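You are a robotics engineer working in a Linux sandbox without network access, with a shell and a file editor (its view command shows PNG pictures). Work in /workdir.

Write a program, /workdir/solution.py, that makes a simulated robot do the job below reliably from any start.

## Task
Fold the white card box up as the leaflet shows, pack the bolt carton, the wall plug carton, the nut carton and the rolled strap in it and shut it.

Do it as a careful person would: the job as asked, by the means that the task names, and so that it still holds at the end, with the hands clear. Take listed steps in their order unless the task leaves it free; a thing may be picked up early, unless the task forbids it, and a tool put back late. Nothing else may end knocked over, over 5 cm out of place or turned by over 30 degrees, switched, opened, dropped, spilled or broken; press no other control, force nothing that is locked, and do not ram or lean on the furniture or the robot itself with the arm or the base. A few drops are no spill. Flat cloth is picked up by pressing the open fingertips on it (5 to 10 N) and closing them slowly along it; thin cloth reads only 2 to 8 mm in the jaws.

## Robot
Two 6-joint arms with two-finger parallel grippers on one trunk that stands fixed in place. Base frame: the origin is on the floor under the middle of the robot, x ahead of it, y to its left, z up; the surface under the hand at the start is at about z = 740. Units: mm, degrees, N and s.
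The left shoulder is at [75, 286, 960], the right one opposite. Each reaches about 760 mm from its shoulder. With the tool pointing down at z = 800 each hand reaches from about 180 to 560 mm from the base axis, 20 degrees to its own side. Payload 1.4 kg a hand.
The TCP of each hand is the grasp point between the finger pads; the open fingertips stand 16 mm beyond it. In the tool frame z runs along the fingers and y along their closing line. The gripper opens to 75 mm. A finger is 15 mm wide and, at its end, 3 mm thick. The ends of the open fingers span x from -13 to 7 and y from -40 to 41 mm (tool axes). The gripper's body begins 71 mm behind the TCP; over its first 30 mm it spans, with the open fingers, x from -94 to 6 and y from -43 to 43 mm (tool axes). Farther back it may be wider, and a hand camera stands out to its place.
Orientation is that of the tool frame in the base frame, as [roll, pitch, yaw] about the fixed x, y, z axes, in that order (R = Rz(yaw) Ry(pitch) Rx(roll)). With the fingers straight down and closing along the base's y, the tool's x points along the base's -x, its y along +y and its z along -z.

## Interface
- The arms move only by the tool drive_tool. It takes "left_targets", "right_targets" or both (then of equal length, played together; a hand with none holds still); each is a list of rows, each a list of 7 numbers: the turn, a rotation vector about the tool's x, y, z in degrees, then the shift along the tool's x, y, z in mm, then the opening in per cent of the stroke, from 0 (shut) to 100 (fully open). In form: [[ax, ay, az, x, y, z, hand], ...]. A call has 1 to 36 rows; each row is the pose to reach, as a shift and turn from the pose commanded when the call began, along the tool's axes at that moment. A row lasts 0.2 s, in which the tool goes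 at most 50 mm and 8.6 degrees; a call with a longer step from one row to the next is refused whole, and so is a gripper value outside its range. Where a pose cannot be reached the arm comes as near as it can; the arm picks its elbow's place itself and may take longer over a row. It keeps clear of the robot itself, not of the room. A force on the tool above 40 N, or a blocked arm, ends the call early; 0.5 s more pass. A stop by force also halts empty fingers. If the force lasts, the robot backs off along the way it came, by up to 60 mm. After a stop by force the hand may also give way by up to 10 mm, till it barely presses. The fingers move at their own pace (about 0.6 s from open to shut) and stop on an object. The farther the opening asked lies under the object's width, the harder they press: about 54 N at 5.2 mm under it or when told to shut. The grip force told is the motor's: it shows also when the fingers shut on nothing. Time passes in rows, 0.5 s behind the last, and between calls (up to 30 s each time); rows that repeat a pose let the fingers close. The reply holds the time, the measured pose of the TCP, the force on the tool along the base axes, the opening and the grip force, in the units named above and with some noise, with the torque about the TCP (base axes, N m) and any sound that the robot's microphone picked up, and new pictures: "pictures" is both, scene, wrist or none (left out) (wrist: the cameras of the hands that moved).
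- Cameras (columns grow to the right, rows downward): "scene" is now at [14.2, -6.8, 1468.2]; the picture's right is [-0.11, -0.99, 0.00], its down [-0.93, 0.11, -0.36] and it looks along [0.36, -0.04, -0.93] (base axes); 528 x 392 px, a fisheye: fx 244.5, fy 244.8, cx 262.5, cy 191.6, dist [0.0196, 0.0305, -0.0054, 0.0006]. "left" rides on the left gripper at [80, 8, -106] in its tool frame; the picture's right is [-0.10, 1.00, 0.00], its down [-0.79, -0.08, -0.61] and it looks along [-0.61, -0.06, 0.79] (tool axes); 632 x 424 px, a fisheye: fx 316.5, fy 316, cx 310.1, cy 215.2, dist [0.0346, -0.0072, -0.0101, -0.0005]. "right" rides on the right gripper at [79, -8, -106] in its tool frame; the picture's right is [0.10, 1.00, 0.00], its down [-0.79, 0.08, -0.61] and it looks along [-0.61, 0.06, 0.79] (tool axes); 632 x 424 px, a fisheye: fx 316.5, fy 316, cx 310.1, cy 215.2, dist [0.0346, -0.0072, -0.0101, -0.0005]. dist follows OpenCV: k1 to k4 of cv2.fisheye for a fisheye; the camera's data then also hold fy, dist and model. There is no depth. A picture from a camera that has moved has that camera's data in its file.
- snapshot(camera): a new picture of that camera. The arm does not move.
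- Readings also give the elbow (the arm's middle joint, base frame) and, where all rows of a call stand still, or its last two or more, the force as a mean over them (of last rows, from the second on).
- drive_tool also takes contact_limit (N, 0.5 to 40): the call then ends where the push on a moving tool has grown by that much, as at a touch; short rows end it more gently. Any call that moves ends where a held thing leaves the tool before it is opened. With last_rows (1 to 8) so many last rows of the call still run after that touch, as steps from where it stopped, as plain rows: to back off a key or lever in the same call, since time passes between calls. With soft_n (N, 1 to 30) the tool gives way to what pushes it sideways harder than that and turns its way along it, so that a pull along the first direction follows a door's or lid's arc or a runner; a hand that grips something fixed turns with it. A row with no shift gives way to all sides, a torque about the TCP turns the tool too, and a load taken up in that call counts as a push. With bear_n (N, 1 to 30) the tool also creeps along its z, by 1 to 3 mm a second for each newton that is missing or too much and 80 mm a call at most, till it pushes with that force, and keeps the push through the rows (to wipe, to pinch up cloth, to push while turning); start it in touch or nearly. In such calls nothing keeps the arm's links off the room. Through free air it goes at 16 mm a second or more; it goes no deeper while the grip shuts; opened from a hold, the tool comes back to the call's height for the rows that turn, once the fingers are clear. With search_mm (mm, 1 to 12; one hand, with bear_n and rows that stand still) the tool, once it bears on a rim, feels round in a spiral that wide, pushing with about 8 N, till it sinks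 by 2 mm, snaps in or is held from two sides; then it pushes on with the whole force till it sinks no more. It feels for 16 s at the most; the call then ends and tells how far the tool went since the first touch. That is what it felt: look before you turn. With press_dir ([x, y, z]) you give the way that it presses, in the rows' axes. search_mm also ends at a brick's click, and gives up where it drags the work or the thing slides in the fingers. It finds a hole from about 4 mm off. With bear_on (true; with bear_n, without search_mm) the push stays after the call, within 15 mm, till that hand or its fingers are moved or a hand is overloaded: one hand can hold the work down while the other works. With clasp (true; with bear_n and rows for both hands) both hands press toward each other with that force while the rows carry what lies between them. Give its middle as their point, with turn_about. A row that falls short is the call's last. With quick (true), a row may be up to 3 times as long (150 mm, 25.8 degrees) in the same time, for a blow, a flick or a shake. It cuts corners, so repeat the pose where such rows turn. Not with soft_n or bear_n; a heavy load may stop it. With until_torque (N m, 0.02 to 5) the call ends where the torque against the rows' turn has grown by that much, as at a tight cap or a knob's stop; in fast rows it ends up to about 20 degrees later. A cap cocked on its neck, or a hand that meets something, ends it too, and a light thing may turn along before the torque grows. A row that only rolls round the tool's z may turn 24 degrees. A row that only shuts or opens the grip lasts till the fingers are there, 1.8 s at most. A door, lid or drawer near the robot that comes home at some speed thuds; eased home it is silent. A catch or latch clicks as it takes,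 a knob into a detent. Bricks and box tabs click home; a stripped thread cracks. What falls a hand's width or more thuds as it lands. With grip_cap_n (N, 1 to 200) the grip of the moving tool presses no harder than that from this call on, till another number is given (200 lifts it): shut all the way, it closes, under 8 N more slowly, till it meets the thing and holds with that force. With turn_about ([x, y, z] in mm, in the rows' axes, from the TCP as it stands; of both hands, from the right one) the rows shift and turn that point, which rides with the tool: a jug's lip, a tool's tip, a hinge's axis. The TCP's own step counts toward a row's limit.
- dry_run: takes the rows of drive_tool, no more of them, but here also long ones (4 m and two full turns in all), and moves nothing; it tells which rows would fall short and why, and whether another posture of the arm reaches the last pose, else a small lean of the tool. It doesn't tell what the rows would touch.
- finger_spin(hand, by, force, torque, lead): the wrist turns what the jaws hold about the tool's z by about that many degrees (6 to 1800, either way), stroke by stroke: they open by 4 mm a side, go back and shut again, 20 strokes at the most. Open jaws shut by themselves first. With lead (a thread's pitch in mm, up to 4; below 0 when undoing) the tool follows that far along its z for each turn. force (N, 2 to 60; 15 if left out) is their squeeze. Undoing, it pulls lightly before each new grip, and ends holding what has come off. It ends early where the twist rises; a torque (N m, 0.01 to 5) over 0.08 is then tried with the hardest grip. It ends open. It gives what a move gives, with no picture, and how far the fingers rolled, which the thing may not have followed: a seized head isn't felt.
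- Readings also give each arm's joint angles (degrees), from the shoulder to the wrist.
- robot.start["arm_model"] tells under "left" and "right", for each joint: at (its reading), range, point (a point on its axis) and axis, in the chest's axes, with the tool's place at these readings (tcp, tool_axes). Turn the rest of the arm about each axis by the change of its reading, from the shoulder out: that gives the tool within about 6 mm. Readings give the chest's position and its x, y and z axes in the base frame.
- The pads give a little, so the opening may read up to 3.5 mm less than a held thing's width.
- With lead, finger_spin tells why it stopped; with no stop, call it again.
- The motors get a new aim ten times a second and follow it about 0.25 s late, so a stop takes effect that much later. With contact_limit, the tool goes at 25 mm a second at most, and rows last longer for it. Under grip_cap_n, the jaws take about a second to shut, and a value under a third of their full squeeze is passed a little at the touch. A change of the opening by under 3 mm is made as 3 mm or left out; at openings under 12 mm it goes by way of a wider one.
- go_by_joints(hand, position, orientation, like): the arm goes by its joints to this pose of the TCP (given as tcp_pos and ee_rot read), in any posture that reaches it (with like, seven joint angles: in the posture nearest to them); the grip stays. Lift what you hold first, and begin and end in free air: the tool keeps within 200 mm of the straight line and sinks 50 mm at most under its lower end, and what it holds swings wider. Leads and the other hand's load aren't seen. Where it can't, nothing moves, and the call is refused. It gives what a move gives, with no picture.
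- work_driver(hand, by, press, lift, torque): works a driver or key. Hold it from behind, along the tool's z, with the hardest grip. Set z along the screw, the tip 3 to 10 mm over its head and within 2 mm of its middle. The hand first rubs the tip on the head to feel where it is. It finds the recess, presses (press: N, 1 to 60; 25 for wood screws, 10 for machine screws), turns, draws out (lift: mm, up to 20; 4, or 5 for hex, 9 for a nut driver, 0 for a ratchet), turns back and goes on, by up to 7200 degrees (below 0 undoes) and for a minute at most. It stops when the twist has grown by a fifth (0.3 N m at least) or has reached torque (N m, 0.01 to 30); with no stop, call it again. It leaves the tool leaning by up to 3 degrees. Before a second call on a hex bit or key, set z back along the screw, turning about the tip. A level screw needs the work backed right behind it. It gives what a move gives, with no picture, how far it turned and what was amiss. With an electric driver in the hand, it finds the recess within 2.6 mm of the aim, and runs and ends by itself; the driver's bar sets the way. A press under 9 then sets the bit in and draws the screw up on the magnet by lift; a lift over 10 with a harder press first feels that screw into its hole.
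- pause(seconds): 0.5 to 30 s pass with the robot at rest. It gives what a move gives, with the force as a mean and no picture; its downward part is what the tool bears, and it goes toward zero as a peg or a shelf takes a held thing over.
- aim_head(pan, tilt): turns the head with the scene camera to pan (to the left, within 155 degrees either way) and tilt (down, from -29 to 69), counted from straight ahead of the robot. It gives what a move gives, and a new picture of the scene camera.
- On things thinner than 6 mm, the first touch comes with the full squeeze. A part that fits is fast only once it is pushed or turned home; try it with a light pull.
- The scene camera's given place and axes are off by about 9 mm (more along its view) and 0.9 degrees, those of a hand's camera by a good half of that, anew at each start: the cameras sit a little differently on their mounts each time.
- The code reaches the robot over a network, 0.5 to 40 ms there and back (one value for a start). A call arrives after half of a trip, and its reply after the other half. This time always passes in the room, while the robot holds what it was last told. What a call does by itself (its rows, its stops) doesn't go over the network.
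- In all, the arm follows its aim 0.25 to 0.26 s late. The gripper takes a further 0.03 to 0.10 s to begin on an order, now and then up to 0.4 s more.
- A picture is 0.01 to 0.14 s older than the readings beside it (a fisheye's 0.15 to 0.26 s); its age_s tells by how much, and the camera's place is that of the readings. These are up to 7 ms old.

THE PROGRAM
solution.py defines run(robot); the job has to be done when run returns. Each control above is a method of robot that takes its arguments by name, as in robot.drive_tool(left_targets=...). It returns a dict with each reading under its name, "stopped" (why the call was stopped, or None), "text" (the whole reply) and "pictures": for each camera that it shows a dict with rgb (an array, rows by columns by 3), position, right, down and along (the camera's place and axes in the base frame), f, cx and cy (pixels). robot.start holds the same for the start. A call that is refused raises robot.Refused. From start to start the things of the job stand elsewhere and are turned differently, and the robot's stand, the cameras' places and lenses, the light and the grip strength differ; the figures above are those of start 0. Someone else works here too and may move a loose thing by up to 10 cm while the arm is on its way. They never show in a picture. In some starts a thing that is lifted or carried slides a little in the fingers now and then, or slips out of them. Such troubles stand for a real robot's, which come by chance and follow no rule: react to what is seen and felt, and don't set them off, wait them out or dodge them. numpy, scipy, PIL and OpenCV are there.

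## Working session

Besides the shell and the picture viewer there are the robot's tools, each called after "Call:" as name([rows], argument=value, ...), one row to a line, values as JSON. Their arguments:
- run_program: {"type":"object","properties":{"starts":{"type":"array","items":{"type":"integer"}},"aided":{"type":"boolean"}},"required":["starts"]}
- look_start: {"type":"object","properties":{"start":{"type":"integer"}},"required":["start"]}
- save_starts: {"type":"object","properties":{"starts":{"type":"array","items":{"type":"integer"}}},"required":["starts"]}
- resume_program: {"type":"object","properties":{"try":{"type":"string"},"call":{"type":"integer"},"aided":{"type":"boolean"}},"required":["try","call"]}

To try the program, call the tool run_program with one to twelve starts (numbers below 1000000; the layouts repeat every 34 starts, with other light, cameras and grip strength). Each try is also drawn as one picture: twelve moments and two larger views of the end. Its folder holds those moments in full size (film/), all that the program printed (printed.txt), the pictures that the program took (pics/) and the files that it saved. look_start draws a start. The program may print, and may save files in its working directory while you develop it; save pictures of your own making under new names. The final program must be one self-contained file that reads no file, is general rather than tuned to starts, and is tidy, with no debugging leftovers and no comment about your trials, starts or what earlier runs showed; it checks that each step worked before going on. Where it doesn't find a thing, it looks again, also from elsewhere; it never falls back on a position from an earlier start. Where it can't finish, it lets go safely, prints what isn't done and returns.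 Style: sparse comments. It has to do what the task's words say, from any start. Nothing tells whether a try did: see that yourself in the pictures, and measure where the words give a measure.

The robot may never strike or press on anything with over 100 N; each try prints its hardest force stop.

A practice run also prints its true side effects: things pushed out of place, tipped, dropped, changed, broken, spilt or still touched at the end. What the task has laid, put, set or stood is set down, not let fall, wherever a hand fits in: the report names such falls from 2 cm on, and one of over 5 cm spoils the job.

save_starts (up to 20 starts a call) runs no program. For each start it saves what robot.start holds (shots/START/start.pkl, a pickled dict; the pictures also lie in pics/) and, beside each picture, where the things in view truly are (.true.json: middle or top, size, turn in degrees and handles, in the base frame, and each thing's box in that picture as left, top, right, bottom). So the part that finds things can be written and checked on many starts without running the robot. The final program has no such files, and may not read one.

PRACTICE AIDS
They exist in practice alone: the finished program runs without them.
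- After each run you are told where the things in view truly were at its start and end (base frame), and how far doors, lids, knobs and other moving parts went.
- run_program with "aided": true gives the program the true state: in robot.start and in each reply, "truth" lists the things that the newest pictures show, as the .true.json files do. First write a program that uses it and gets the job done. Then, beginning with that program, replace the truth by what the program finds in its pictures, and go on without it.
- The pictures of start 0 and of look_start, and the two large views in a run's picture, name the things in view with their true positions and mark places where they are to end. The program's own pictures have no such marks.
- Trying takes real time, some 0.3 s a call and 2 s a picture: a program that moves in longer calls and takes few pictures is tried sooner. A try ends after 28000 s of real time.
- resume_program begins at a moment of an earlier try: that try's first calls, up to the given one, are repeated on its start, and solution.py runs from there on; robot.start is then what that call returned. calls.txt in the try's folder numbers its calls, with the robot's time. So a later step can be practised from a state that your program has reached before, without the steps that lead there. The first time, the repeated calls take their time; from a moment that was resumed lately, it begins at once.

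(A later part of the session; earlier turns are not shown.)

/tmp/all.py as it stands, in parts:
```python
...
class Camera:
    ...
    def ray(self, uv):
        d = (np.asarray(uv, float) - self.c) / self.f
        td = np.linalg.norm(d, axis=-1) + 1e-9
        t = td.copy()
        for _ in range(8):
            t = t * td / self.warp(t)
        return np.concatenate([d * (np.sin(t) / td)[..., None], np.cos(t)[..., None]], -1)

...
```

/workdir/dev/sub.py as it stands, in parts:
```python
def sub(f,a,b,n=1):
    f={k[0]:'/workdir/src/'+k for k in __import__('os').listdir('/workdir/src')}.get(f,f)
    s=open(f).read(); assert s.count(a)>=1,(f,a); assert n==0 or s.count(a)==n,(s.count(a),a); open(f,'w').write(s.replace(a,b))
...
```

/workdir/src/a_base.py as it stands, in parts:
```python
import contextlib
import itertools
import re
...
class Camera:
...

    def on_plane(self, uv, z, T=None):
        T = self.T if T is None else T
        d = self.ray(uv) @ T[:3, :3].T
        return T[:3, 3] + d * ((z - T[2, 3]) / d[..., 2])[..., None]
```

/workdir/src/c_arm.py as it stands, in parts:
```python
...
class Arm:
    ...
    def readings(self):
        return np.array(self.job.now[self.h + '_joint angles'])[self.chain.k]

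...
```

```bash
cd /workdir && sed -n 1,450p src/f_steps.py
```

```text
# Getting ready

def find_edge(view, bench):
    """Where the bench's front edge lies: the first line across at which the wood gives way to something darker."""
    x, y = np.meshgrid(np.arange(460, 120, -3.0), np.arange(-450, 600, 10.0), indexing='ij')
    uv = view.project(np.stack([x, y, bench + 0 * x], -1))
    level, wood = np.log(sample(view.rgb[..., 0] + 10.0, uv, 255)), sample(view.likeness('wood'), uv, 0) > 0
    drops = ((level[:-6] - level[6:] > 0.18) & wood[:-6]).mean(1)
    first = np.argmax(drops > min(0.28, 0.55 * drops.max()))
    return x[first + 3 + drops[first:first + 6].argmax(), 0]


def survey(job):
    """Finds the blank, the board with the fittings and the bench's edge."""
    for arm in job.arms:
        job.park(arm)
    for pan, tilt in ((0, 60), (25, 66), (-25, 66), (0, 45)):
        job.call('aim_head', pan=pan, tilt=tilt)
        job.wait(0.5)
        view, belief = job.view('scene'), job.belief.copy()
        belief['box'] = 430, 150, 0
        job.search(belief, view, 300, np.arange(-180, 180, 6))
        belief.loosen('box', [15, 15, 1])
        if belief.fit([view])[1] > 0.5:
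            job.belief = belief
            return take_stock(job)
    raise Failed('the flat box is nowhere to be seen')


def take_stock(job):
    view, bench = job.view('scene'), job.belief['bench']
    score, board = view.find('board', [BOARD], [480, -120, bench + BOARD_HEIGHT], 330, 6, np.arange(0, 180, 6), 18)
    if score < 0.25:
        raise Failed('the board with the fittings is nowhere to be seen')
    job.board, job.edge = board, find_edge(view, bench)
    for name in ITEMS:
        job.spot(name, view, job.board[:3, 3], 150)


def calibrate(job, arm, poses):
    """Looks at the blank from several sides, to learn the errors of the arm's readings and of its camera."""
    for p, lean, heading, camera in poses:
        T = job.at(p, aim(lean, heading, camera))
        if ease(arm, [T]) > 0:
            job.travel(arm, T, STROKE)
            job.belief.fit_fingers(job.view(arm.h))
            job.look(arm.h, stray=0.2)


def ease(arm, path):
    """Least margin that the arm has along a path."""
    q, worst = arm.solve(path[0]), 99
    for T in path:
        if q is None:
            return -99
        q, miss = arm.chain.ik(T, q)
        worst = min(worst, (q - arm.chain.lo).min(), (arm.chain.hi - q).min(), q[2] - 35, 99 - 99 * miss,
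                    plate_gap(arm_beads(arm.chain, q, 40)) - 6)
    return worst


def outward(job, arm, p):
    """Heading from the shoulder to a point, in the box's frame, and how far that is."""
    way = p[:2] - arm.chain.point[0, :2]
    return azimuth(way) - yaw_of(job.frame), np.linalg.norm(way)


def hold(job, arm, p, R, force, opening=0, against=(0, 0, 0)):
    """Presses the fingertips on the flat card, braced against a push that is to come."""
    if arm.busy:
        arm.lift(20)
    job.approach(arm, lambda: job.at([*p, 20], R), opening)
    forces = [k * k * job.along(against) - k * force * UP for k in (0.1, 0.3, 0.5, 0.7, 0.82, 0.92, 1)]
    arm.move([job.at([*p, CARD], R)] * len(forces), force=forces, step=8)


def clear_of_board(job, outlines, x, y, yaw):
    """The first place from y on where the outlines, given in the box's frame, lie clear of the board."""
    points = np.vstack([np.linspace(o[:, :2], np.roll(o[:, :2], 1, 0), 12).reshape(-1, 2) for o in outlines])
    while outline_distance(apply(job.board, BOARD)[:, :2], points @ rz(yaw)[:2, :2].T + [x, y]).min() < 20:
        y += 4
    return x, y, yaw


def drag_blank(job, within, near_work=False):
    """Slides the blank to where both arms can work on it, clear of the leaflet or, for work on its near side, of the robot."""
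    left = job.left
    room = [p[3] for p in PANELS.values()] + [rectangle(70, 40) + [-20, -185, 0]]
    x = np.clip(386, job.edge + 45, None if near_work else job.edge + 155)
    goal = pose([*clear_of_board(job, room, x, 245, 0)[:2], job.belief['bench']])
    limits = iter(within * np.array([1, 1, 1.2, 1.5, 2, 2.5, 3]))

    def there():
        limit = next(limits)
        return np.linalg.norm(job.frame[:2, 3] - goal[:2, 3]) < limit and abs(yaw_of(job.frame)) < 0.3 * limit

    def drag(attempt):
        heading, far = outward(job, left, job.frame[:3, 3])
        hold(job, left, [0, 0], aim(np.interp(far, [400, 560], [0, 28]), heading / 2, 180 + heading / 2), 14, STROKE)
        start, end = left.goal, goal @ inv(job.frame) @ left.goal
        # The blank turns only while it slides, so a short way gets a detour.
        short = apart(start, end)[0] < 50 and abs(yaw_of(job.frame)) > 2
        end = turn(end[:3, 3], UP, np.clip(-0.4 * yaw_of(job.frame), -3, 3)) @ end
        for T in [pose(50 * ALONG) @ blend(start, end, 0.8)] * int(short) + [end]:
            left.move([left.goal, T], force=6.5 * unit(T[:3, 3] - left.goal[:3, 3]) - 14 * UP, step=14, still=1)
        job.belief.reset('box', [*goal[:2, 3], 0], [9, 9, 4])
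        left.move(end, force=-14 * UP)
        left.lift(90)

    def check():
        job.look('left', 'scene')
        return there()
    if not there():
        if job.right.busy:
            job.right.lift(20)
        job.park(job.right)
        job.insist('the box could not be brought within reach', left, drag, check, 6)


def prepare(job):
    heading, _ = outward(job, job.left, job.frame[:3, 3])
    calibrate(job, job.left, [((-50, 40, 160), 10, heading, 180), ((-60, 40, 80), 10, heading, 120),
                              ((-40, 80, 80), 35, heading, 200), ((-40, 120, 90), 20, heading - 40, 250)])
    drag_blank(job, 10, True)
    calibrate(job, job.left, [((100, 0, 70), 8, 180, 90), ((0, 30, 70), 35, -90, 180), ((-90, 0, 70), 8, 0, 90),
                              ((0, 170, 80), 45, -30, 240)])
    job.park(job.left)
    calibrate(job, job.right, [((-30, -170, 160), 20, 70, 180), ((-60, -130, 70), 40, 20, 180),
                               ((-60, -150, 70), 25, 55, 250), ((-30, -110, 80), 50, 75, 165),
                               ((-70, -150, 70), 16, 90, 180)])
    job.park(job.right)
    job.look('scene', stray=0.2)
    take_stock(job)


# The sides and their ears

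def radial(s, angle):
    return np.array([s * np.cos(np.radians(angle)), 0, np.sin(np.radians(angle))])


def lower_tip(R, opening=STROKE):
    """The open fingertip that is nearer to the bench."""
    return np.array([0, -np.sign(R[2, 1]) * opening / 2, 16])


def catch(job, arm, edge, inward, R, push, attempt):
    """Sets a fingertip on the bench beside a flat panel. Gives the plan that presses it to the panel's edge and
    starts to rise, so that friction takes the edge along."""
    tip, depth = lower_tip(R), (-4, -6, -3, -8)[attempt % 4]
    beside = np.r_[(edge - (7 + 2 * (attempt % 3)) * inward)[:2], 0]
    job.approach(arm, lambda: job.at(beside + 16 * UP, R, tip), STROKE)
    arm.move(job.at(beside + depth * UP, R, tip), step=9, point=tip, still=1)
    rows = [(depth, f) for f in (3, 6, 9)] + [(z, np.interp(z, [0, 6], [10, push])) for z in np.r_[depth:3, 4, 6]]
    return [(job.at([*edge[:2], z], R, tip), STROKE, job.along(f * inward + max(z, 0) / 4 * UP)) for z, f in rows]


def lift_side(job, arm, s, hinge, attempt):
    out, R, push = s * ACROSS, aim(6, 90 + 90 * s, 90), 16 + min(attempt, 3)
    tip = lower_tip(R)

    def at(angle, clear=0):
        return job.at(hinge + 53 * radial(s, angle) - 2 * UP + clear * out, R, tip)

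    def force(angle):
        return job.along(min(angle / 2.6, 5) * radial(s, angle + 90) - np.interp(angle, [28, 48], [push, 8]) * radial(s, 0.8 * angle))
    plan = catch(job, arm, hinge + 53 * out, -out, R, push, attempt)
    arm.play(plan + [(at(t), STROKE, force(t)) for t in range(10, 47, 3)], step=8, point=tip, still=2)
    clear = job.at(hinge + 53 * radial(s, 28) + 12 * out + 40 * UP, aim(-s * 5, 180, 90), tip)
    arm.move([at(40, 3), at(28, 8), at(28, 12), clear], point=tip, still=2)


def bend_side(job, arm, s, hinge, start, most):
    """Pushes a raised side over, well past upright, since it springs back."""
    out, R = s * ACROSS, aim(8, 90 + 90 * s, 90)
    low = min(16, 53 * np.sin(np.radians(start)))

    def opening(angle):
        return np.interp(angle, [70, 120], [STROKE, 25])

    def tip(angle):
        return np.array([0, np.sign(R[:, 1] @ out) * opening(angle) / 2, 16])

    def at(angle, shift=0):
        at_edge = 53 * radial(s, angle) - R[:, 2] * low / R[2, 2]
        on_face = 37 * radial(s, angle) + 1.5 * radial(s, angle - 90)
        return job.at(hinge + at_edge + np.clip((angle - 65) / 20, 0, 1) * (on_face - at_edge) + shift, R, tip(angle))

    def force(angle):
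        return job.along(-3 * np.clip((80 - angle) / 55, 0, 1) * radial(s, angle / 2)
                         + np.interp(angle, [25, 50, 135, 150], [0, 3, 3, 6]) * radial(s, angle + 90))
    job.travel(arm, at(start, 9 * out + (low + 8) * UP), opening(start))
    angles = np.r_[np.linspace(start, 136, int((136 - start) / 7) + 2), np.linspace(138, most, 7)]
    arm.play([(at(start, 9 * out), opening(start), np.zeros(3))] + [(at(t), opening(t), force(t)) for t in angles],
             step=9, point=tip(most), still=2)
    job.wait(5)
    arm.play([(at(t), opening(t), np.zeros(3)) for t in (120, 100, 80, 74)], step=35, still=1)
    arm.move(pose(60 * UP) @ arm.goal, still=2)


def fold_sides(job):
    left, right = job.arms
    for s, name in ((-1, 'near side'), (1, 'far side')):
        def act(attempt):
            if job.angles[name] < 14:
                holder = ([4, 0], aim(48, 54, 147), 21.5) if s > 0 else ([5, -50], aim(54, 77, 170), 25)
                hold(job, right, *holder, against=6 * s * ACROSS)
                lift_side(job, left, s, np.array([s * 101.5, 15 + 15 * s, CARD / 2]), attempt)
            else:
                hold(job, right, [-5, -57], aim(54, 77, 170), 22)
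                bend_side(job, left, s, np.array([s * 101.5, 5 + 5 * s, CARD / 2]), job.angles[name], 150 + attempt)

        def check():
            job.look('left', unknown={name: (0, 90)})
            return job.angles[name] > 76
        if job.angles[name] <= 76:
            drag_blank(job, 12 if s > 0 and job.edge < 230 else 16, s < 0)
            job.travel(left, job.at([s * 130, 30 + 30 * s, 100], aim(0, 0, 90)), STROKE)
            job.insist(f'the {name} is not folded up', left, act, check, 8)
    job.travel(left, job.at([100, 90, 110], aim(0, 0, 120)), 36)
    right.lift(20)


def fold_ear(job, arm, s, t, side, ear, most=152):
    x, z = s * t * ALONG, -s * ACROSS
    grasp = place([s * 134, t * (106 if s < 0 else 118), CARD / 2], np.array([x, np.cross(z, x), z]).T)

    def at(angle, back=0, upright=None):
        angles = {side: upright or (job.angles[side] + 87) / 2, ear: angle}
        return unfold(job.frame, angles)[ear] @ grasp @ pose([0, 0, -back])
    job.approach(arm, lambda: at(job.angles[ear], 32), 36, loose={side: 2, ear: 2})
    start = job.angles[ear]
    arm.move(at(start), still=1)
    arm.grip(0)
    arm.move([pose(-1.5 * UP) @ at(a, 0, 86) for a in np.linspace(start, most, 29)], still=2)
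    job.wait(4)
    arm.move([at(a) for a in np.linspace(most, 88, 10)])
    arm.grip(30)
    arm.move(at(88, 45), still=2)


def fold_ears(job):
    left = job.left
    drag_blank(job, 30)
    for R in (aim(lean, 75, 165) for lean in (48, 44, 40, 36)):
        hand = hand_beads(0)
        if block_gap(np.c_[apply(job.at([10, -174, CARD], R), hand[:, :3]), hand[:, 3]], job.blocks()) > 4:
            break
    hold(job, job.right, [10, -174], R, 22)
    for s, end in ((1, 'far'), (-1, 'near')):
        for t, which in ((1, 'back'), (-1, 'front')):
            side, ear = f'{end} side', f'{end} {which} ear'

            def check():
                job.look('left', unknown={ear: (0, 90)}, loose={side: 3})
                return job.angles[ear] > 78
            if job.angles[ear] <= 78:
                job.insist(f'the {ear} is not folded in', left, lambda _: fold_ear(job, left, s, t, side, ear), check)
    job.right.lift(20)


# The double front wall

FRONT = -15  # where along the wall the right hand works


def on_front(wall, top, inner, r, panel='inner'):
    """Point on the outer face of the wall or the inner wall, r from that panel's crease."""
    return apply(unfold(np.eye(4), dict(wall=wall, top=top, inner=inner))[panel], PANELS[panel][1] * [0, 1, 0] - r * ALONG)


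def lift_front(job, arm, attempt, push=14, rise=77):
    R = aim(16, 90, 180)
    tip = lower_tip(R)

    def at(height, clear=0):
        v = -187.5 + 1.25 * (111 - np.sqrt(111 ** 2 - height ** 2)) - clear
        return job.at([-20, v, height], aim(16 + 8 * height / rise, 90, 180), tip)
    plan = catch(job, arm, np.array([-20, -187.5, 0]), ALONG, R, push, attempt)
    plan += [(at(h), STROKE, job.along([0, np.interp(h, [40, rise], [push, 5]), 2])) for h in range(14, rise + 1, 7)]
    arm.play(plan, step=9, point=tip, still=5)
    arm.move([at(0.7 * rise, 8), at(0.5 * rise, 25), at(0.6 * rise, 30)], point=tip, still=2)


def crease_top(job, arm, pin):
    """Bends the inner wall up while the other hand pins the outer wall."""
    plan = []
    for angle in np.linspace(28, 104, 12):
        lean = np.interp(angle, [30, 70], [46, 52])
        p = on_front(0, angle - 8, 8, 51) + 12 * rx(-max(angle, 104 - lean)) @ ALONG + FRONT * ACROSS
        force = np.interp(angle, [28, 53], [1, 3.5]) * rx(-angle) @ UP + ALONG
        plan.append((job.at(p, rx(lean) @ aim(0, 0, 180), [0, 3, 16]), 0, job.along(force)))
    under = plan[0][0]
    job.travel(arm, pose(job.along([0, -25, 12])) @ under, 0)
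    arm.move([pose(job.along([0, -12, 0])) @ under, under], step=14, still=1)
    R = aim(35, -90, 180)
    pin.lift(20)
    pin.move([job.at([-22, -40, 35], R), job.at([-22, -105, 28], R)])
    pin.move([job.at([-22, -107, CARD], R)] * 3, force=np.outer([0.1, 0.5, 1], -18 * UP), step=6)
    try:
        arm.play(plan, still=1)
        job.wait(3)
        arm.play([(T, 0, np.zeros(3)) for T, _, _ in plan[:0:-2]])
        arm.move(pose(job.along([0, -35, 15])) @ arm.goal)
    finally:
        pin.move([pin.goal, job.at([-22, -100, 25], R), job.at([-20, -40, 35], R)])


def roll_plan(job, wall, top, inner):
    """Closed fingers raise the wall; then they open, one bears on the wall and the other curls the inner wall over."""
    plan = []

    def add(p, lean, gap, corner, push, down):
        R = rx(lean) @ aim(42 * np.clip((52 - lean) / 35, 0, 1) * (gap > 0), 0, 180)
        tip = [5 * np.clip((52 - lean) / 10, 0, 1) * (gap > 0), gap / 2 + corner, 16]
        plan.append((job.at(p + FRONT * ACROSS, R, tip), gap, job.along([0, push, -down])))
    for angle in np.linspace(wall, 86, 11):
        lean, force = np.interp(angle, [30, 70], [48, 52]), np.interp(angle, [wall, max(wall + 9, 45)], [1, 3.5])
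        p, down = on_front(angle, 0, 0, 52.9, 'wall'), rx(-max(angle, 104 - lean)) @ ALONG
        p = p + down * min(9, (p[2] - 2.5) / -down[2], 3 + (angle - wall) / 7 + wall / 3)
        add(p, lean, 0, 3, force * np.sin(np.radians(angle)) + 2, -force * np.cos(np.radians(angle)) * (angle > wall))
    add(on_front(85, 0, 0, 52, 'wall'), 52, 8, 3, 2, 0)
    # wall, top, inner, place on the inner wall, push, press
    keys = np.array([(84, top, inner, -4, 2, 0), (82, top + 9, inner + 3, 14, 2, 1), (82, top + 16, inner + 6, 32, 2, 2),
                     (82, 85, max(16, inner + 8), 35, 2, 3), (86, 88, max(46, inner + 12), 36, 2, 4),
                     (90, 82, 78, 37, 2, 3), (90, 88, 92, 37, 1, 1)], float)
    for j, (a, b) in enumerate(zip(keys, keys[1:])):
        n = int(max(np.abs(b - a)[:3].max(), (b - a)[:3].sum(), (b - a)[3] * 1.3) / 7) + 1
        for t in np.arange(j > 0, n + 1) / n:
            wall, top, inner, r, push, down = a + t * (b - a)
            p, behind = on_front(wall, top, inner, r), on_front(wall, 0, 0, 42, 'wall')
            lean = np.clip(np.degrees(np.arctan2(*(p - behind)[:0:-1])), 2, 52)
            corner = np.interp(wall + top + inner + lean, [170, 190], [3, 0])
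            gap = (p - (behind if lean > 2.1 else on_front(wall, 0, 0, 52.9, 'wall'))) @ rx(lean) @ ALONG - corner
            add(p, lean, gap, corner, push, down)
    return plan


def roll_front(job, arm):
    plan = roll_plan(job, *(max(job.angles[name], 0) for name in ('wall', 'top', 'inner')))
    job.travel(arm, pose(job.along([0, -40, 12])) @ plan[0][0], 0)
    arm.move(pose(job.along([0, -12, 0])) @ plan[0][0])
    # The fingers stay a little open until they are down, or they would seize the wall too high.
    slack = [max(0, 24 - gap) * (k > len(plan) - 6) for k, (_, gap, _) in enumerate(plan)]
    arm.play([(pose(job.along(s / 2 * ALONG)) @ T, gap + s, F) for (T, gap, F), s in zip(plan, slack)], still=3)
    # The tabs scrape on the floor; lifting the pinched wall lets them slide to their slots.
    for rise in (3, 6, 9, 12):
        arm.move(pose(rise * UP) @ plan[-1][0], 6, still=2)
        if arm.gap < 12:
            break
    arm.move(plan[-1][0], force=-2 * UP)


def lock_tabs(job, arm, pincher, attempt):
    """Presses on the top of the pinched wall, so that the tabs drop into their slots as the pinch opens."""
    R, spot = aim(8, 180, 90), np.array([68, -72.5 + (0, 3, -3)[attempt % 3], 57])
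    clicks = job.clicks
    for name, angle in (('wall', 89.5), ('top', 74), ('inner', 105)):
        job.belief.reset(name, angle, 1)
    if arm.busy:
        arm.lift(20)
    job.approach(arm, lambda: job.at(spot + 22 * UP, R), 0, stray=2, loose={'near side': 3, 'far side': 3})
    arm.move([job.at(spot, R)] * 2, force=[-3 * UP, -8 * UP], step=8, still=1)
    for force in (8, 14, 20):
        arm.move(arm.goal, force=-force * UP)
        pincher.grip(16 if job.clicks == clicks else 30, 4)
        if job.clicks > clicks:
            break
        pincher.grip(3)
    pincher.grip(30)
    arm.move([arm.goal] * 2, force=[-14 * UP, -20 * UP], still=3)
    arm.lift(50)


def fold_front(job):
    left, right = job.arms

    def pin_floor():
        if not left.busy:
            hold(job, left, [-15, 22], aim(22, -90, 180), 23, against=-4 * ALONG)

    def start(attempt):
        pin_floor()
        if job.angles['wall'] < 9 and job.angles['top'] < 30:
            lift_front(job, right, attempt)
        else:
            crease_top(job, right, left)

    def started():
        job.look('right', unknown={'wall': (0, 28), 'top': (0, 60)}, loose={'inner': 2})
        return job.angles['top'] > 35

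    def roll(attempt):
        if job.angles['top'] + job.angles['inner'] > 160:
            take_wall(job, right, FRONT, 42)
        else:
            pin_floor()
            job.clicks = 0
            roll_front(job, right)
        if 7 < right.gap < 17:
            lock_tabs(job, left, right, attempt)
        right.grip(30)
        right.move([right.goal @ pose([0, 0, -30]), pose(35 * UP) @ right.goal @ pose([0, 0, -30])], still=2)

    def locked():
        job.belief['wall'] = 89
        if not left.busy:
            job.travel(left, job.at([20, 50, 110], aim(22, -90, 180)), 0)
        job.travel(right, job.at([-40, -130, 130], aim(25, 70, 190)), 60)
        standing = {'wall': (89, 89), 'top': (87, 88) if job.clicks else (71, 73), 'inner': (92, 93) if job.clicks else (105, 107)}
        sprung = {'wall': (10, 55), 'top': (49, 51), 'inner': (0, 60)}
        job.look('right', 'scene', stray=2, unknown=[standing, sprung], loose={'near side': 3, 'far side': 3})
        job.clicks *= job.angles['top'] + job.angles['inner'] > 160
        return job.clicks > 0
    drag_blank(job, 30)
    if job.angles['top'] <= 35:
        job.travel(right, job.at([-20, -200, 70], aim(16, 90, 180)), STROKE)
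        job.insist('the front wall is not folded up', right, start, started, 8)
        job.clicks = 0
    if not job.clicks:
        job.insist("the inner wall's tabs have not clicked home", right, roll, locked, 5)
    for name, angle in (('wall', 89.5), ('top', 88), ('inner', 91.5)):
        job.belief.reset(name, angle, 0.2)
    job.park(right)


# Back wall and lid

def wall_grasp(u, lean):
    return place([u, -73.3, 27], aim(lean, 0, 180))


def take_wall(job, arm, u, lean):
    """Grips the front wall, to steer the box by it."""
    grasp = wall_grasp(u, lean)
    for _ in range(3):
        job.approach(arm, lambda: job.frame @ pose(48 * UP) @ grasp, 32, stray=2)
        arm.move(job.frame @ grasp, still=1, contact_limit=20)
        arm.grip(3)
        if 6 < arm.gap < 17:
            job.grasp = grasp
            return
        arm.grip(32)
        arm.lift(50)
    raise Failed('the front wall could not be gripped')


def steer(job, arm, x=None, y=None, yaw=None, tilt=0):
```

```bash
cd /workdir && sed -n 451,900p src/f_steps.py
```

```text
    """Slides the gripped box over the bench, or tips it forward."""
    was = np.r_[job.belief['box'], job.belief['tilt']]
    goal = np.array([*(was[:3] if x is None else (x, y, yaw)), tilt])
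    path = [pose([s[0], s[1], job.belief['bench']], rz(s[2])) @ turn(PIVOT, ACROSS, s[3]) @ job.grasp
            for s in np.linspace(was, goal, 6 if x is None else 14)]
    job.belief.reset('box', goal[:3], [3, 3, 1.5] if x is None else [6, 6, 3])
    job.belief.reset('tilt', tilt, 2 if tilt else 0.5)
    arm.move(path, force=-(1 if tilt else 2.5) * UP, still=2)


def let_go(job, arm):
    arm.grip(26)
    arm.lift(60)
    job.belief.reset('tilt', 0, 0.05)


def hand_over(job):
    """The left hand brings the box to where the right one can take it."""
    take_wall(job, job.left, 0, 0)
    steer(job, job.left, max(420, job.edge + 65), 190, 0)
    let_go(job, job.left)
    job.look('left', stray=3)
    job.travel(job.left, pose([330, 430, 900], aim(30, -40, 220)), 0)


def seize(job, u=-45, lean=36):
    """Sees to it that the right hand holds the box by its front wall."""
    if not job.right.busy:
        if ease(job.right, [pose(h * UP) @ job.frame @ wall_grasp(u, lean) for h in (48, 0)]) < 6:
            hand_over(job)
        take_wall(job, job.right, u, lean)


def raise_back(job, arm, holder):
    """Tips the box so that the lid comes off the bench, reaches under it and sweeps it upright."""
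    footing = job.belief.footing

    def at(back, lid):
        both = back + lid
        heading = np.interp(both, [40, 130], [-30, -88])
        R = footing[:3, :3] @ aim(np.interp(both, [40, 130], [56, 48]), heading, heading + 270)
        point = [np.interp(both, [60, 130], [-10, 15]), np.interp(both, [50, 70, 120], [292, 270, 220]), 0]
        return touching(unfold(footing, dict(back=back, lid=lid, flap=2)), 'flap' if both < 70 else 'lid', point, R)
    start = max(20, job.angles['back'] - 8)
    if job.angles['back'] < 28:
        steer(job, holder, tilt=20)
    job.travel(arm, pose(footing[:3, :3] @ [-15, 55, 0]) @ at(start, 6), 0)
    arm.move(at(start, 6), still=1)
    steer(job, holder)
    arm.move([at(angle, 8) for angle in np.linspace(start, 89, 12)], step=20, still=2)
    job.wait(4)
    arm.move([at(*angles) for angles in ((75, 6), (65, 4), (55, 2), (44, 0), (33, 0))], still=1)
    job.belief.reset('back', 40, 5)
    arm.move(pose(footing[:3, :3] @ [-10, 50, 0]) @ arm.goal, still=2)


def fold_back(job):
    left, right = job.arms
    hand_over(job)
    seize(job, -55, 40)

    def check():
        job.look('scene', 'left', 'right', stray=3, unknown={'back': (0, 45)}, loose={'lid': 2, 'flap': 2})
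        return job.angles['back'] > 33
    if job.angles['back'] <= 33:
        job.insist('the back wall is not folded up', left, lambda _: raise_back(job, left, right), check, 3)
    job.park(left)


def fold_wing(job, arm, s, wing, most=148):
    z = rz(-10 * s) @ -ALONG
    y = -s * unit(np.cross(z, ACROSS))
    grasp = place([s * 131, 232, CARD / 2], np.array([np.cross(y, z), y, z]).T)

    def at(angle, back=0):
        return unfold(job.frame, {**job.angles, wing: angle})[wing] @ grasp @ pose([0, 0, -back])
    job.approach(arm, lambda: at(job.angles[wing], 48), 60, loose={'back': 2, 'lid': 2, wing: 2})
    start = job.angles[wing]
    arm.move(at(start), still=1)
    arm.grip(0)
    arm.move([at(a) for a in np.linspace(start, most, 29)], still=2)
    job.wait(4)
    arm.move([at(a) for a in np.linspace(most, 88, 10)])
    arm.grip(30)
    arm.move(at(88, 55), still=2)


def fold_wings(job):
    left, right = job.arms
    seize(job, -55, 40)
    steer(job, right, 400, 215, 60)
    steer(job, right, tilt=20)
    job.look('scene', 'right', loose={'back': 3, 'lid': 2})
    for s, wing in ((-1, 'near wing'), (1, 'far wing')):
        def check():
            job.look('left', 'scene', unknown={wing: (0, 90)}, loose={'back': 2, 'lid': 2, 'tilt': 1})
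            return job.angles[wing] > 79
        if job.angles[wing] <= 79:
            job.insist(f'the {wing} is not folded in', left, lambda n: fold_wing(job, left, s, wing, 148 + 3 * n), check)
    job.park(left)
    steer(job, right)


def bend_flap(job, arm):
    """Pinches the flap, and with it creases first the lid and then the flap itself."""
    z, names = rz(22) @ -ALONG, ('back', 'lid', 'flap')
    grasp = place([-10, 293, CARD / 2], np.array([np.cross(-UP, z), -UP, z]).T)

    def at(angles, back=0):
        return unfold(job.frame, dict(zip(names, angles)))['flap'] @ grasp @ pose([0, 0, -back])
    job.approach(arm, lambda: at([job.angles[n] for n in names], 42), 50, loose={'back': 2, 'lid': 2, 'flap': 2})
    now = [job.angles[n] for n in names]
    arm.move(at(now), still=1)
    arm.grip(0)
    for angles, seconds in (((32, 64, 10), 3), ((28, 24, 50), 0), ((25, 20, 105), 3), ((30, 26, 59), 0)):
        arm.move([at(between_them) for between_them in np.linspace(now, angles, 16)], still=1)
        now = angles
        if seconds:
            job.wait(seconds)
    arm.grip(30)
    arm.move(at(now, 50), still=2)


def fold_flap(job):
    left, right = job.arms
    seize(job, -55, 40)
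    steer(job, right, 425, 210, 28)
    job.look('scene', 'right', loose={'back': 3, 'lid': 2})

    def check():
        job.look('left', 'scene', unknown={'lid': (0, 28), 'flap': (0, 59)}, loose={'back': 6})
        return job.angles['flap'] > 45
    job.insist('the flap is not folded in', left, lambda _: bend_flap(job, left), check, 3)
    job.park(left)


# Packing

def search_item(job, name):
    """Looks for an item from the head, first with the arm where it is, then with the arm out of the way."""
    for reach in (160, 420):
        at = job.items.get(name, job.board)[:3, 3]
        if job.spot(name, job.view('scene'), at, reach):
            return
        job.park(job.right)
    for lean, heading in ((10, 20), (25, 45), (30, 0)):
        job.travel(job.right, place([350, -120, 930], aim(lean, heading, 180 + heading)), STROKE)
        if job.spot(name, job.view('right'), at, 300):
            return
    raise Failed(f'the {name} is nowhere to be seen')


def best_grasp(job, name, grasp):
    """The margin and the pose of the best way to take an item: easy, not far round, and not by the strap's buckle."""
    def merit(margin, T):
        return min(margin, 25) - apart(job.right.goal, T)[1] / 40 - 15 * (abs(T[:3, 1] @ job.buckle) > 0.7)
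    poses = [job.items[name] @ pose(R=rz(angle)) @ grasp for angle in range(0, 360, 30 if name == 'rolled strap' else 180)]
    return max(((ease(job.right, [pose(70 * UP) @ T, T]), T) for T in poses), key=lambda option: merit(*option))


def hover(job, name, target, opening):
    """Brings the right hand over an item and makes sure of where that lies."""
    for _ in range(4):
        T = target()
        job.travel(job.right, T, opening)
        if not job.spot(name, job.view('right'), job.items[name][:3, 3], 130):
            search_item(job, name)
        elif max(apart(T, target())) < 15:
            return
    raise Failed(f'the {name} does not keep still')


def pull(job, name):
    """Draws an item that lies too far out toward the robot, by a fingertip near the far edge of its top."""
    arm = job.right
    shoulder = arm.chain.point[0, :2]

    def on_top():
        item = job.items[name]
        heading = azimuth(item[:2, 3] - shoulder)
        line = item[:3, 3] + np.outer(np.arange(20), rz(heading) @ ACROSS)
        p = line[outline_distance(apply(item, ITEMS[name][0])[:, :2], line[:, :2]) < -3][-1]
        return place(p + ITEM_HEIGHT * UP, aim(np.interp(np.linalg.norm(p[:2] - shoulder), [520, 730], [15, 56]), heading, heading + 90))
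    hover(job, name, lambda: pose(40 * UP) @ on_top(), 0)
    p = job.items[name][:3, 3]
    spots = apply(job.board, [(u, v, 0) for u in (-45, 0, 45) for v in range(-100, 101, 20)])
    cost = np.maximum(np.linalg.norm(spots[:, :2] - shoulder, axis=1), 450) + 0.3 * np.linalg.norm(spots - p, axis=1)
    way, T = (spots[cost.argmin()] - p) * [1, 1, 0], on_top()
    arm.move([T] * 3, force=np.outer([0.1, 0.5, 1], -8 * UP), step=8)
    job.items[name] = pose(way) @ job.items[name]
    arm.move([T, pose(way) @ T], force=4 * unit(way + 1e-6) - 8 * UP, step=14, still=1)
    arm.move(arm.goal, force=-6 * UP)
    arm.lift(60)
    arm.grip(STROKE)
    if not job.spot(name, job.view('right'), job.items[name][:3, 3], 130):
        search_item(job, name)


def ferry(job, name, grasp, T):
    """Carries the held item to above a pose, low over the bench and just high enough over the box's walls."""
    arm, outline = job.right, ITEMS[name][0]
    rim = np.linspace(outline, np.roll(outline, 1, 0), 5).reshape(-1, 3)
    path = [arm.goal] + [arm.chain.fk(q)[0] for q in between(arm.aimed, arm.reach(pose(70 * UP) @ T), 2)]
    for G in path:
        clear = outline_distance(PANELS['floor'][3], apply(inv(job.frame) @ G @ inv(grasp), rim)[:, :2]).min()
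        G[2, 3] = job.belief['bench'] + grasp[2, 3] + np.interp(clear, [35, 70], [76, 49])
    arm.move(path[0], step=15)
    job.items[name] = path[len(path) // 2] @ inv(grasp)
    arm.move(path, still=2)
    job.items[name] = arm.goal @ inv(grasp)


def lower(arm, T):
    """Lowers the held item until it rests on something."""
    with contextlib.suppress(Stopped):
        arm.move([pose((arm.goal[2, 3] - T[2, 3] - 8) * UP) @ T, T], step=15, still=2, force=[0 * UP, -UP], contact_limit=12)


def pick_up(job, name, grasp):
    """Grips an item and gives the pose in which it did, or None."""
    arm, width = job.right, ITEMS[name][1]
    hover(job, name, lambda: pose(55 * UP) @ best_grasp(job, name, grasp)[1], min(STROKE, width + 34))
    source = best_grasp(job, name, grasp)[1]
    arm.move([pose(30 * UP) @ source, source], step=15, still=2, contact_limit=15)
    arm.grip(ITEM_HEIGHT - 7, 4)
    if name == 'rolled strap' and arm.gap > width - 1.6 and not job.buckle.any():
        job.buckle = source[:3, 1]
    elif min(abs(arm.gap - width), abs(arm.gap - ITEM_HEIGHT - 1)) < 5:
        return source
    arm.grip(STROKE)
    arm.lift(70)


def carry(job, name):
    arm = job.right

    def in_box(grasp):
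        return job.frame @ pose([*ITEMS[name][2], CARD]) @ grasp
    grasp = max((place([3, 0, 8], aim(lean, 0, 180)) for lean in range(8, 46, 4)),
                key=lambda grasp: min(ease(arm, [pose(80 * UP) @ in_box(grasp), in_box(grasp)]), 10))
    if ease(arm, [pose(75 * UP) @ in_box(grasp), in_box(grasp)]) < 1:
        raise Failed('the box is out of reach')
    if best_grasp(job, name, grasp)[0] < 6:
        return pull(job, name)
    source = pick_up(job, name, grasp)
    if source is None:
        return
    job.carried = name
    try:
        ferry(job, name, grasp, in_box(grasp))
        job.look('right', stray=2)
        lower(arm, in_box(grasp))
    finally:
        if arm.busy and arm.tool[2, 3] > max(in_box(grasp)[2, 3] + 12, source[2, 3] + 6):
            ferry(job, name, grasp, source)
            lower(arm, source)
        job.items[name], job.carried = arm.tool @ inv(grasp), None
        arm.grip(max(arm.gap, ITEM_HEIGHT) + 11)
        arm.lift(85 + min(0, in_box(grasp)[2, 3] - arm.goal[2, 3]))


def is_packed(job, name):
    """Whether the item lies on the box's floor, by what was last seen of it."""
    p = np.abs(apply(inv(job.frame) @ job.items[name], ITEMS[name][0])).max(0)
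    return p[0] < 102 and p[1] < 76


def pack(job):
    arm = job.right
    seize(job)
    steer(job, arm, *clear_of_board(job, [PANELS['floor'][3]], max(360, job.edge + 80), 90, 37))
    let_go(job, arm)
    job.look('right', 'scene', stray=3, loose={'back': 2, 'lid': 2})
    for name in job.unpacked:
        search_item(job, name)
    for name in sorted(job.unpacked, key=lambda n: np.linalg.norm(job.items[n][:2, 3] - arm.chain.point[0, :2])):
        def check():
            if not job.spot(name, job.view('right'), job.items[name][:3, 3], 130):
                search_item(job, name)
            return is_packed(job, name)
        if not is_packed(job, name):
            job.insist(f'the {name} is not in the box', arm, lambda _: carry(job, name), check, 8)
        job.unpacked.remove(name)
        del job.items[name]


# Shutting

def on_lid(job, back, lid, r):
    """Pose, opening and force with which one finger bears on the lid while the other backs the wall."""
    poses, R = unfold(job.frame, dict(back=back, lid=lid)), job.frame[:3, :3] @ aim(52, -90, 180)
    r = min(r, 36.5 / np.sin(np.radians(max(lid, 1))))
    push = 110 / (r + 50 * (back < 88)) * (poses['lid'][:3, 2] - 0.4 * poses['lid'][:3, 1])
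    return touching(poses, 'lid', [0, 129.9 + r, 0], R, 62, [0, -31, 16]), 62, push


def lower_lid(job, arm, backer):
    """Brings the lid most of the way down, while the other hand keeps the box from sliding."""
    v, tip = job.along(ALONG), np.array([0, -31, 16])
    stop = job.at([0, -79, 36], aim(56, 60, 150))
    job.travel(backer, pose(-20 * v) @ stop, 0)
    backer.move(stop, force=1.5 * v, step=10, still=1)
    back, lid = job.angles['back'], job.angles['lid']
    low = max(58, lid + 3)
    plan = [on_lid(job, *state) for state in np.r_[np.linspace((back, lid, 70), (90, min(lid + 10, low), 52), 14),
                                                   np.linspace((90, min(lid + 13, low), 51), (90, low, 43), 8)]]
    job.travel(arm, pose(30 * v) @ plan[0][0], plan[0][1])
    arm.play(plan[:7], point=tip)
    backer.move(stop, force=3.5 * v)
    arm.play(plan[7:], point=tip, still=2)
    backer.move([stop, pose(-45 * v) @ stop], step=15)
    job.belief.reset('back', 89, 0.5)
    job.belief.reset('lid', low + 1, 0.5)
    if apart(arm.tool, arm.goal)[0] > 16:
        raise Stopped('the lid does not come down')


def tuck_flap(job, arm, holder, push):
    """One finger bends the flap in, the other then takes the lid down until the flap is behind the front wall."""
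    R, wide, narrow = aim(46, 84, 174), 48, 31
    tip = lower_tip(R, narrow)

    def at(lid, flap, opening, push=0, down=0):
        p = apply(unfold(np.eye(4), dict(back=90, lid=lid, flap=flap))['flap'], [0, 301, 0])
        return job.at(p, R, lower_tip(R, opening)), opening, job.along(push * unit([0, 76.6, 55] - p) - down * UP)
    job.travel(arm, pose(job.along([0, -45, 10])) @ at(60, 57, wide)[0], wide)
    job.look(arm.h, 'scene', stray=3, loose={'back': 2, 'lid': 5, 'flap': 3})
    lid, flap = job.angles['lid'], job.angles['flap']
    plan = [at(lid, flap + more, wide, force) for more, force in ((0, 0), (6, 3), (16, 4))]
    plan += [at(lid, angle, wide, push) for angle in np.linspace(flap + 28, 98, 3)]
    plan += [at(max(lid, angle), 112, opening, push) for angle, opening in ((61, wide), (62, 40), (63, narrow))]
    plan += [at(max(lid, angle), 112, narrow, push, down) for angle, down in ((68, 1), (74, 2), (80, 3))]
    arm.move(plan[0][0] @ pose([0, 0, -20]))
    arm.play(plan, point=tip, still=2)
    lag = (arm.goal - arm.tool)[:3, 3]
    caught = max(lag @ job.along(ALONG), -lag[2]) > 6
    if not caught:
        holder.move(pose(-13 * UP) @ holder.goal, force=holder.push - 2 * UP, point=holder.point, still=1)
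    arm.move([arm.goal, arm.goal @ pose([0, 0, -75])], point=tip, step=12, still=2)
    if caught:
        raise Stopped('the flap is caught')
    job.belief.reset('back', 87, 2)
    job.look(arm.h, 'scene', stray=3, unknown=[{'lid': (77, 88), 'flap': (90, 92)}, {'lid': (66, 86), 'flap': (30, 55)}])


def press_lid(job, arm, holder):
    path = [touching(unfold(job.frame, dict(back=90, lid=lid)), 'lid', [0, 240, 0], job.frame[:3, :3] @ aim(36, 70, 160))
            for lid in (56, 72, 83, 88, 88)]
    if holder.busy:
        arm.move(pose((path[0][2, 3] - arm.goal[2, 3]) * UP) @ arm.goal, 0)
    else:
        job.park(holder)
        job.travel(arm, path[0], 0)
    arm.move(path, force=np.outer([0, 0, 2, 2.5, 3], job.along([0, -0.5, -1])), step=14, still=3)
    if holder.busy:
        holder.move([holder.goal, holder.goal @ pose([0, 0, -60])], point=holder.point)
    arm.lift(90)


def shut(job):
    left, right = job.arms
    down = {'back': (88, 88), 'lid': (77, 92), 'flap': (87, 87)}
    sprung = {'back': (32, 62), 'lid': (24, 60), 'flap': (15, 59)}

    def is_tucked():
        return job.angles['flap'] > 72 and job.angles['back'] + job.angles['lid'] > 158

    def close(attempt):
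        if not is_tucked():
            seize(job)
            steer(job, right, *clear_of_board(job, [PANELS['floor'][3]], max(410, job.edge + 65), 170, 4))
            let_go(job, right)
            job.look('right', 'scene', stray=3, loose={'back': 3, 'lid': 3, 'flap': 3})
            lower_lid(job, left, right)
            tuck_flap(job, right, left, 6 + attempt)
        if is_tucked():
            press_lid(job, right, left)

    def is_shut():
        if left.busy:
            job.back_off(left)
        job.park(right)
        job.look('scene', stray=3, unknown=[down, sprung])
        if is_tucked():
            # Seen from behind, a lid that is ajar stands out against the bench.
            job.travel(left, job.at([0, 70, 150], aim(10, -90, 130)), STROKE)
            job.look('left', stray=3, unknown=down)
        else:
            job.travel(left, job.at([-140, 70, 160], aim(18, 0, 180)), STROKE)
            job.look('left', 'scene', stray=3, unknown=[down, sprung])
            job.park(left)
        return is_tucked() and job.angles['back'] + job.angles['lid'] > 175
    if job.angles['back'] < 45 or not is_shut():
        job.insist('the lid is not shut', right, close, is_shut)


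STEPS = [(survey, 'finding the things'), (prepare, 'laying the blank ready'), (fold_sides, 'the sides'),
         (fold_ears, 'the ears'), (fold_front, 'the front wall'), (fold_back, 'the back wall'),
         (fold_wings, "the lid's wings"), (fold_flap, "the lid's flap"), (pack, 'packing'), (shut, 'shutting the lid')]


def withdraw(job):
    """Lets go of everything and takes both hands away."""
    for arm in job.arms:
        try:
            if arm is job.right and arm.busy and job.belief['tilt'] > 5:
                steer(job, arm)
            if arm.busy:
                job.back_off(arm)
            job.park(arm)
        except (Failed, job.robot.Refused) as trouble:
            print(f'The {arm.h} arm stays where it is: {trouble}.')
    job.belief.reset('tilt', 0, 0.05)


def run(robot):
    """Each step picks up where things stand, so after a setback it is simply begun again."""
    job, steps, setbacks = Job(robot), list(STEPS), 0
    while steps:
        try:
            steps[0][0](job)
            del steps[0]
        except (Failed, robot.Refused, np.linalg.LinAlgError) as trouble:
            withdraw(job)
            setbacks += 1
            if setbacks > 4:
                print(f'Stopped: {trouble}. Not done: ' + ', '.join(what for _, what in steps) + '.')
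                return
    withdraw(job)
```

```bash
cd /workdir && cp -r src /tmp/src_before_tidy && cat dev/sub.py && cat dev/mk.sh && grep -n on_plane -r dev src | head; cat > /tmp/tidy.py <<'EOF'
exec(open('dev/sub.py').read())
sub('a', '''import contextlib
''', '''"""Folds a flat card box, packs four fittings into it and shuts it.

A model of the folding blank is fitted to the edges in the cameras' pictures. The same fit gives the errors of the
arms' readings. Each step is checked by sight, feel or sound, and is repeated where it did not take.
"""
import contextlib
''')
sub('a', '''

    def on_plane(self, uv, z, T=None):
        T = self.T if T is None else T
        d = self.ray(uv) @ T[:3, :3].T
        return T[:3, 3] + d * ((z - T[2, 3]) / d[..., 2])[..., None]
''', '''
''')
EOF
grep -n "\.ray(\|\.project(.*, " src/*.py | head
```

```text
def sub(f,a,b,n=1):
    f={k[0]:'/workdir/src/'+k for k in __import__('os').listdir('/workdir/src')}.get(f,f)
    s=open(f).read(); assert s.count(a)>=1,(f,a); assert n==0 or s.count(a)==n,(s.count(a),a); open(f,'w').write(s.replace(a,b))
def cut(f,a,b,new):
    f={k[0]:'/workdir/src/'+k for k in __import__('os').listdir('/workdir/src')}.get(f,f)
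    s=open(f).read(); assert s.count(a)==1,(s.count(a),a); i=s.index(a); j=s.index(b,i+1); open(f,'w').write(s[:i]+new+s[j:])
#!/bin/sh
# mk.sh [until] [run step] : development build
cd /workdir; cat src/?_*.py dev/hooks.py > solution.py
echo "UNTIL = '$1'" >> solution.py
if [ -n "$2" ]; then r=$(basename $(ls -d runs/$2* | head -1)); echo "RESUME = ('$r', '$3')" >> solution.py; python3 -c "
import pickle; print('resume', '$r', pickle.load(open('runs/$r/state.pkl','rb'))['$3'][0])"; else echo "RESUME = None" >> solution.py; fi
echo "WATCH = '$4'" >> solution.py; python3 -c "import solution"
dev/base.py:131:    def on_plane(self, uv, z, T=None):
dev/t_w.py:6:    print(z,cam.on_plane(np.array([[158,357],[603,310],[626,430],[160,485],[392,455],[212,408],[557,372]])/1.5,z)[:,:2].round().tolist())
dev/t_tip.py:18:            row+=[*c.on_plane(uv,16,M)[:2],wd,ct]
src/a_base.py:152:    def on_plane(self, uv, z, T=None):
src/a_base.py:154:        d = self.ray(uv) @ T[:3, :3].T
src/d_sight.py:149:        normal *= (sign * np.sign(((self.project(p + across) - uv) * normal).sum(1)))[:, None]
src/d_sight.py:194:        flat = sample(like, self.project(np.stack([at[0] + x, at[1] + y, z + 0 * x], -1)), 0)
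src/d_sight.py:302:        g = np.stack([((view.project(p + 0.1 * e) - uv) * normal).sum(1) * 10 for e in np.eye(3)], 1)
src/e_job.py:141:        around = view.project(apply(T, grid[np.abs(outline_distance(outline[:, :2], grid[:, :2]) - 14) < 9]))
src/f_steps.py:8:    uv = view.project(np.stack([x, y, bench + 0 * x], -1))
```

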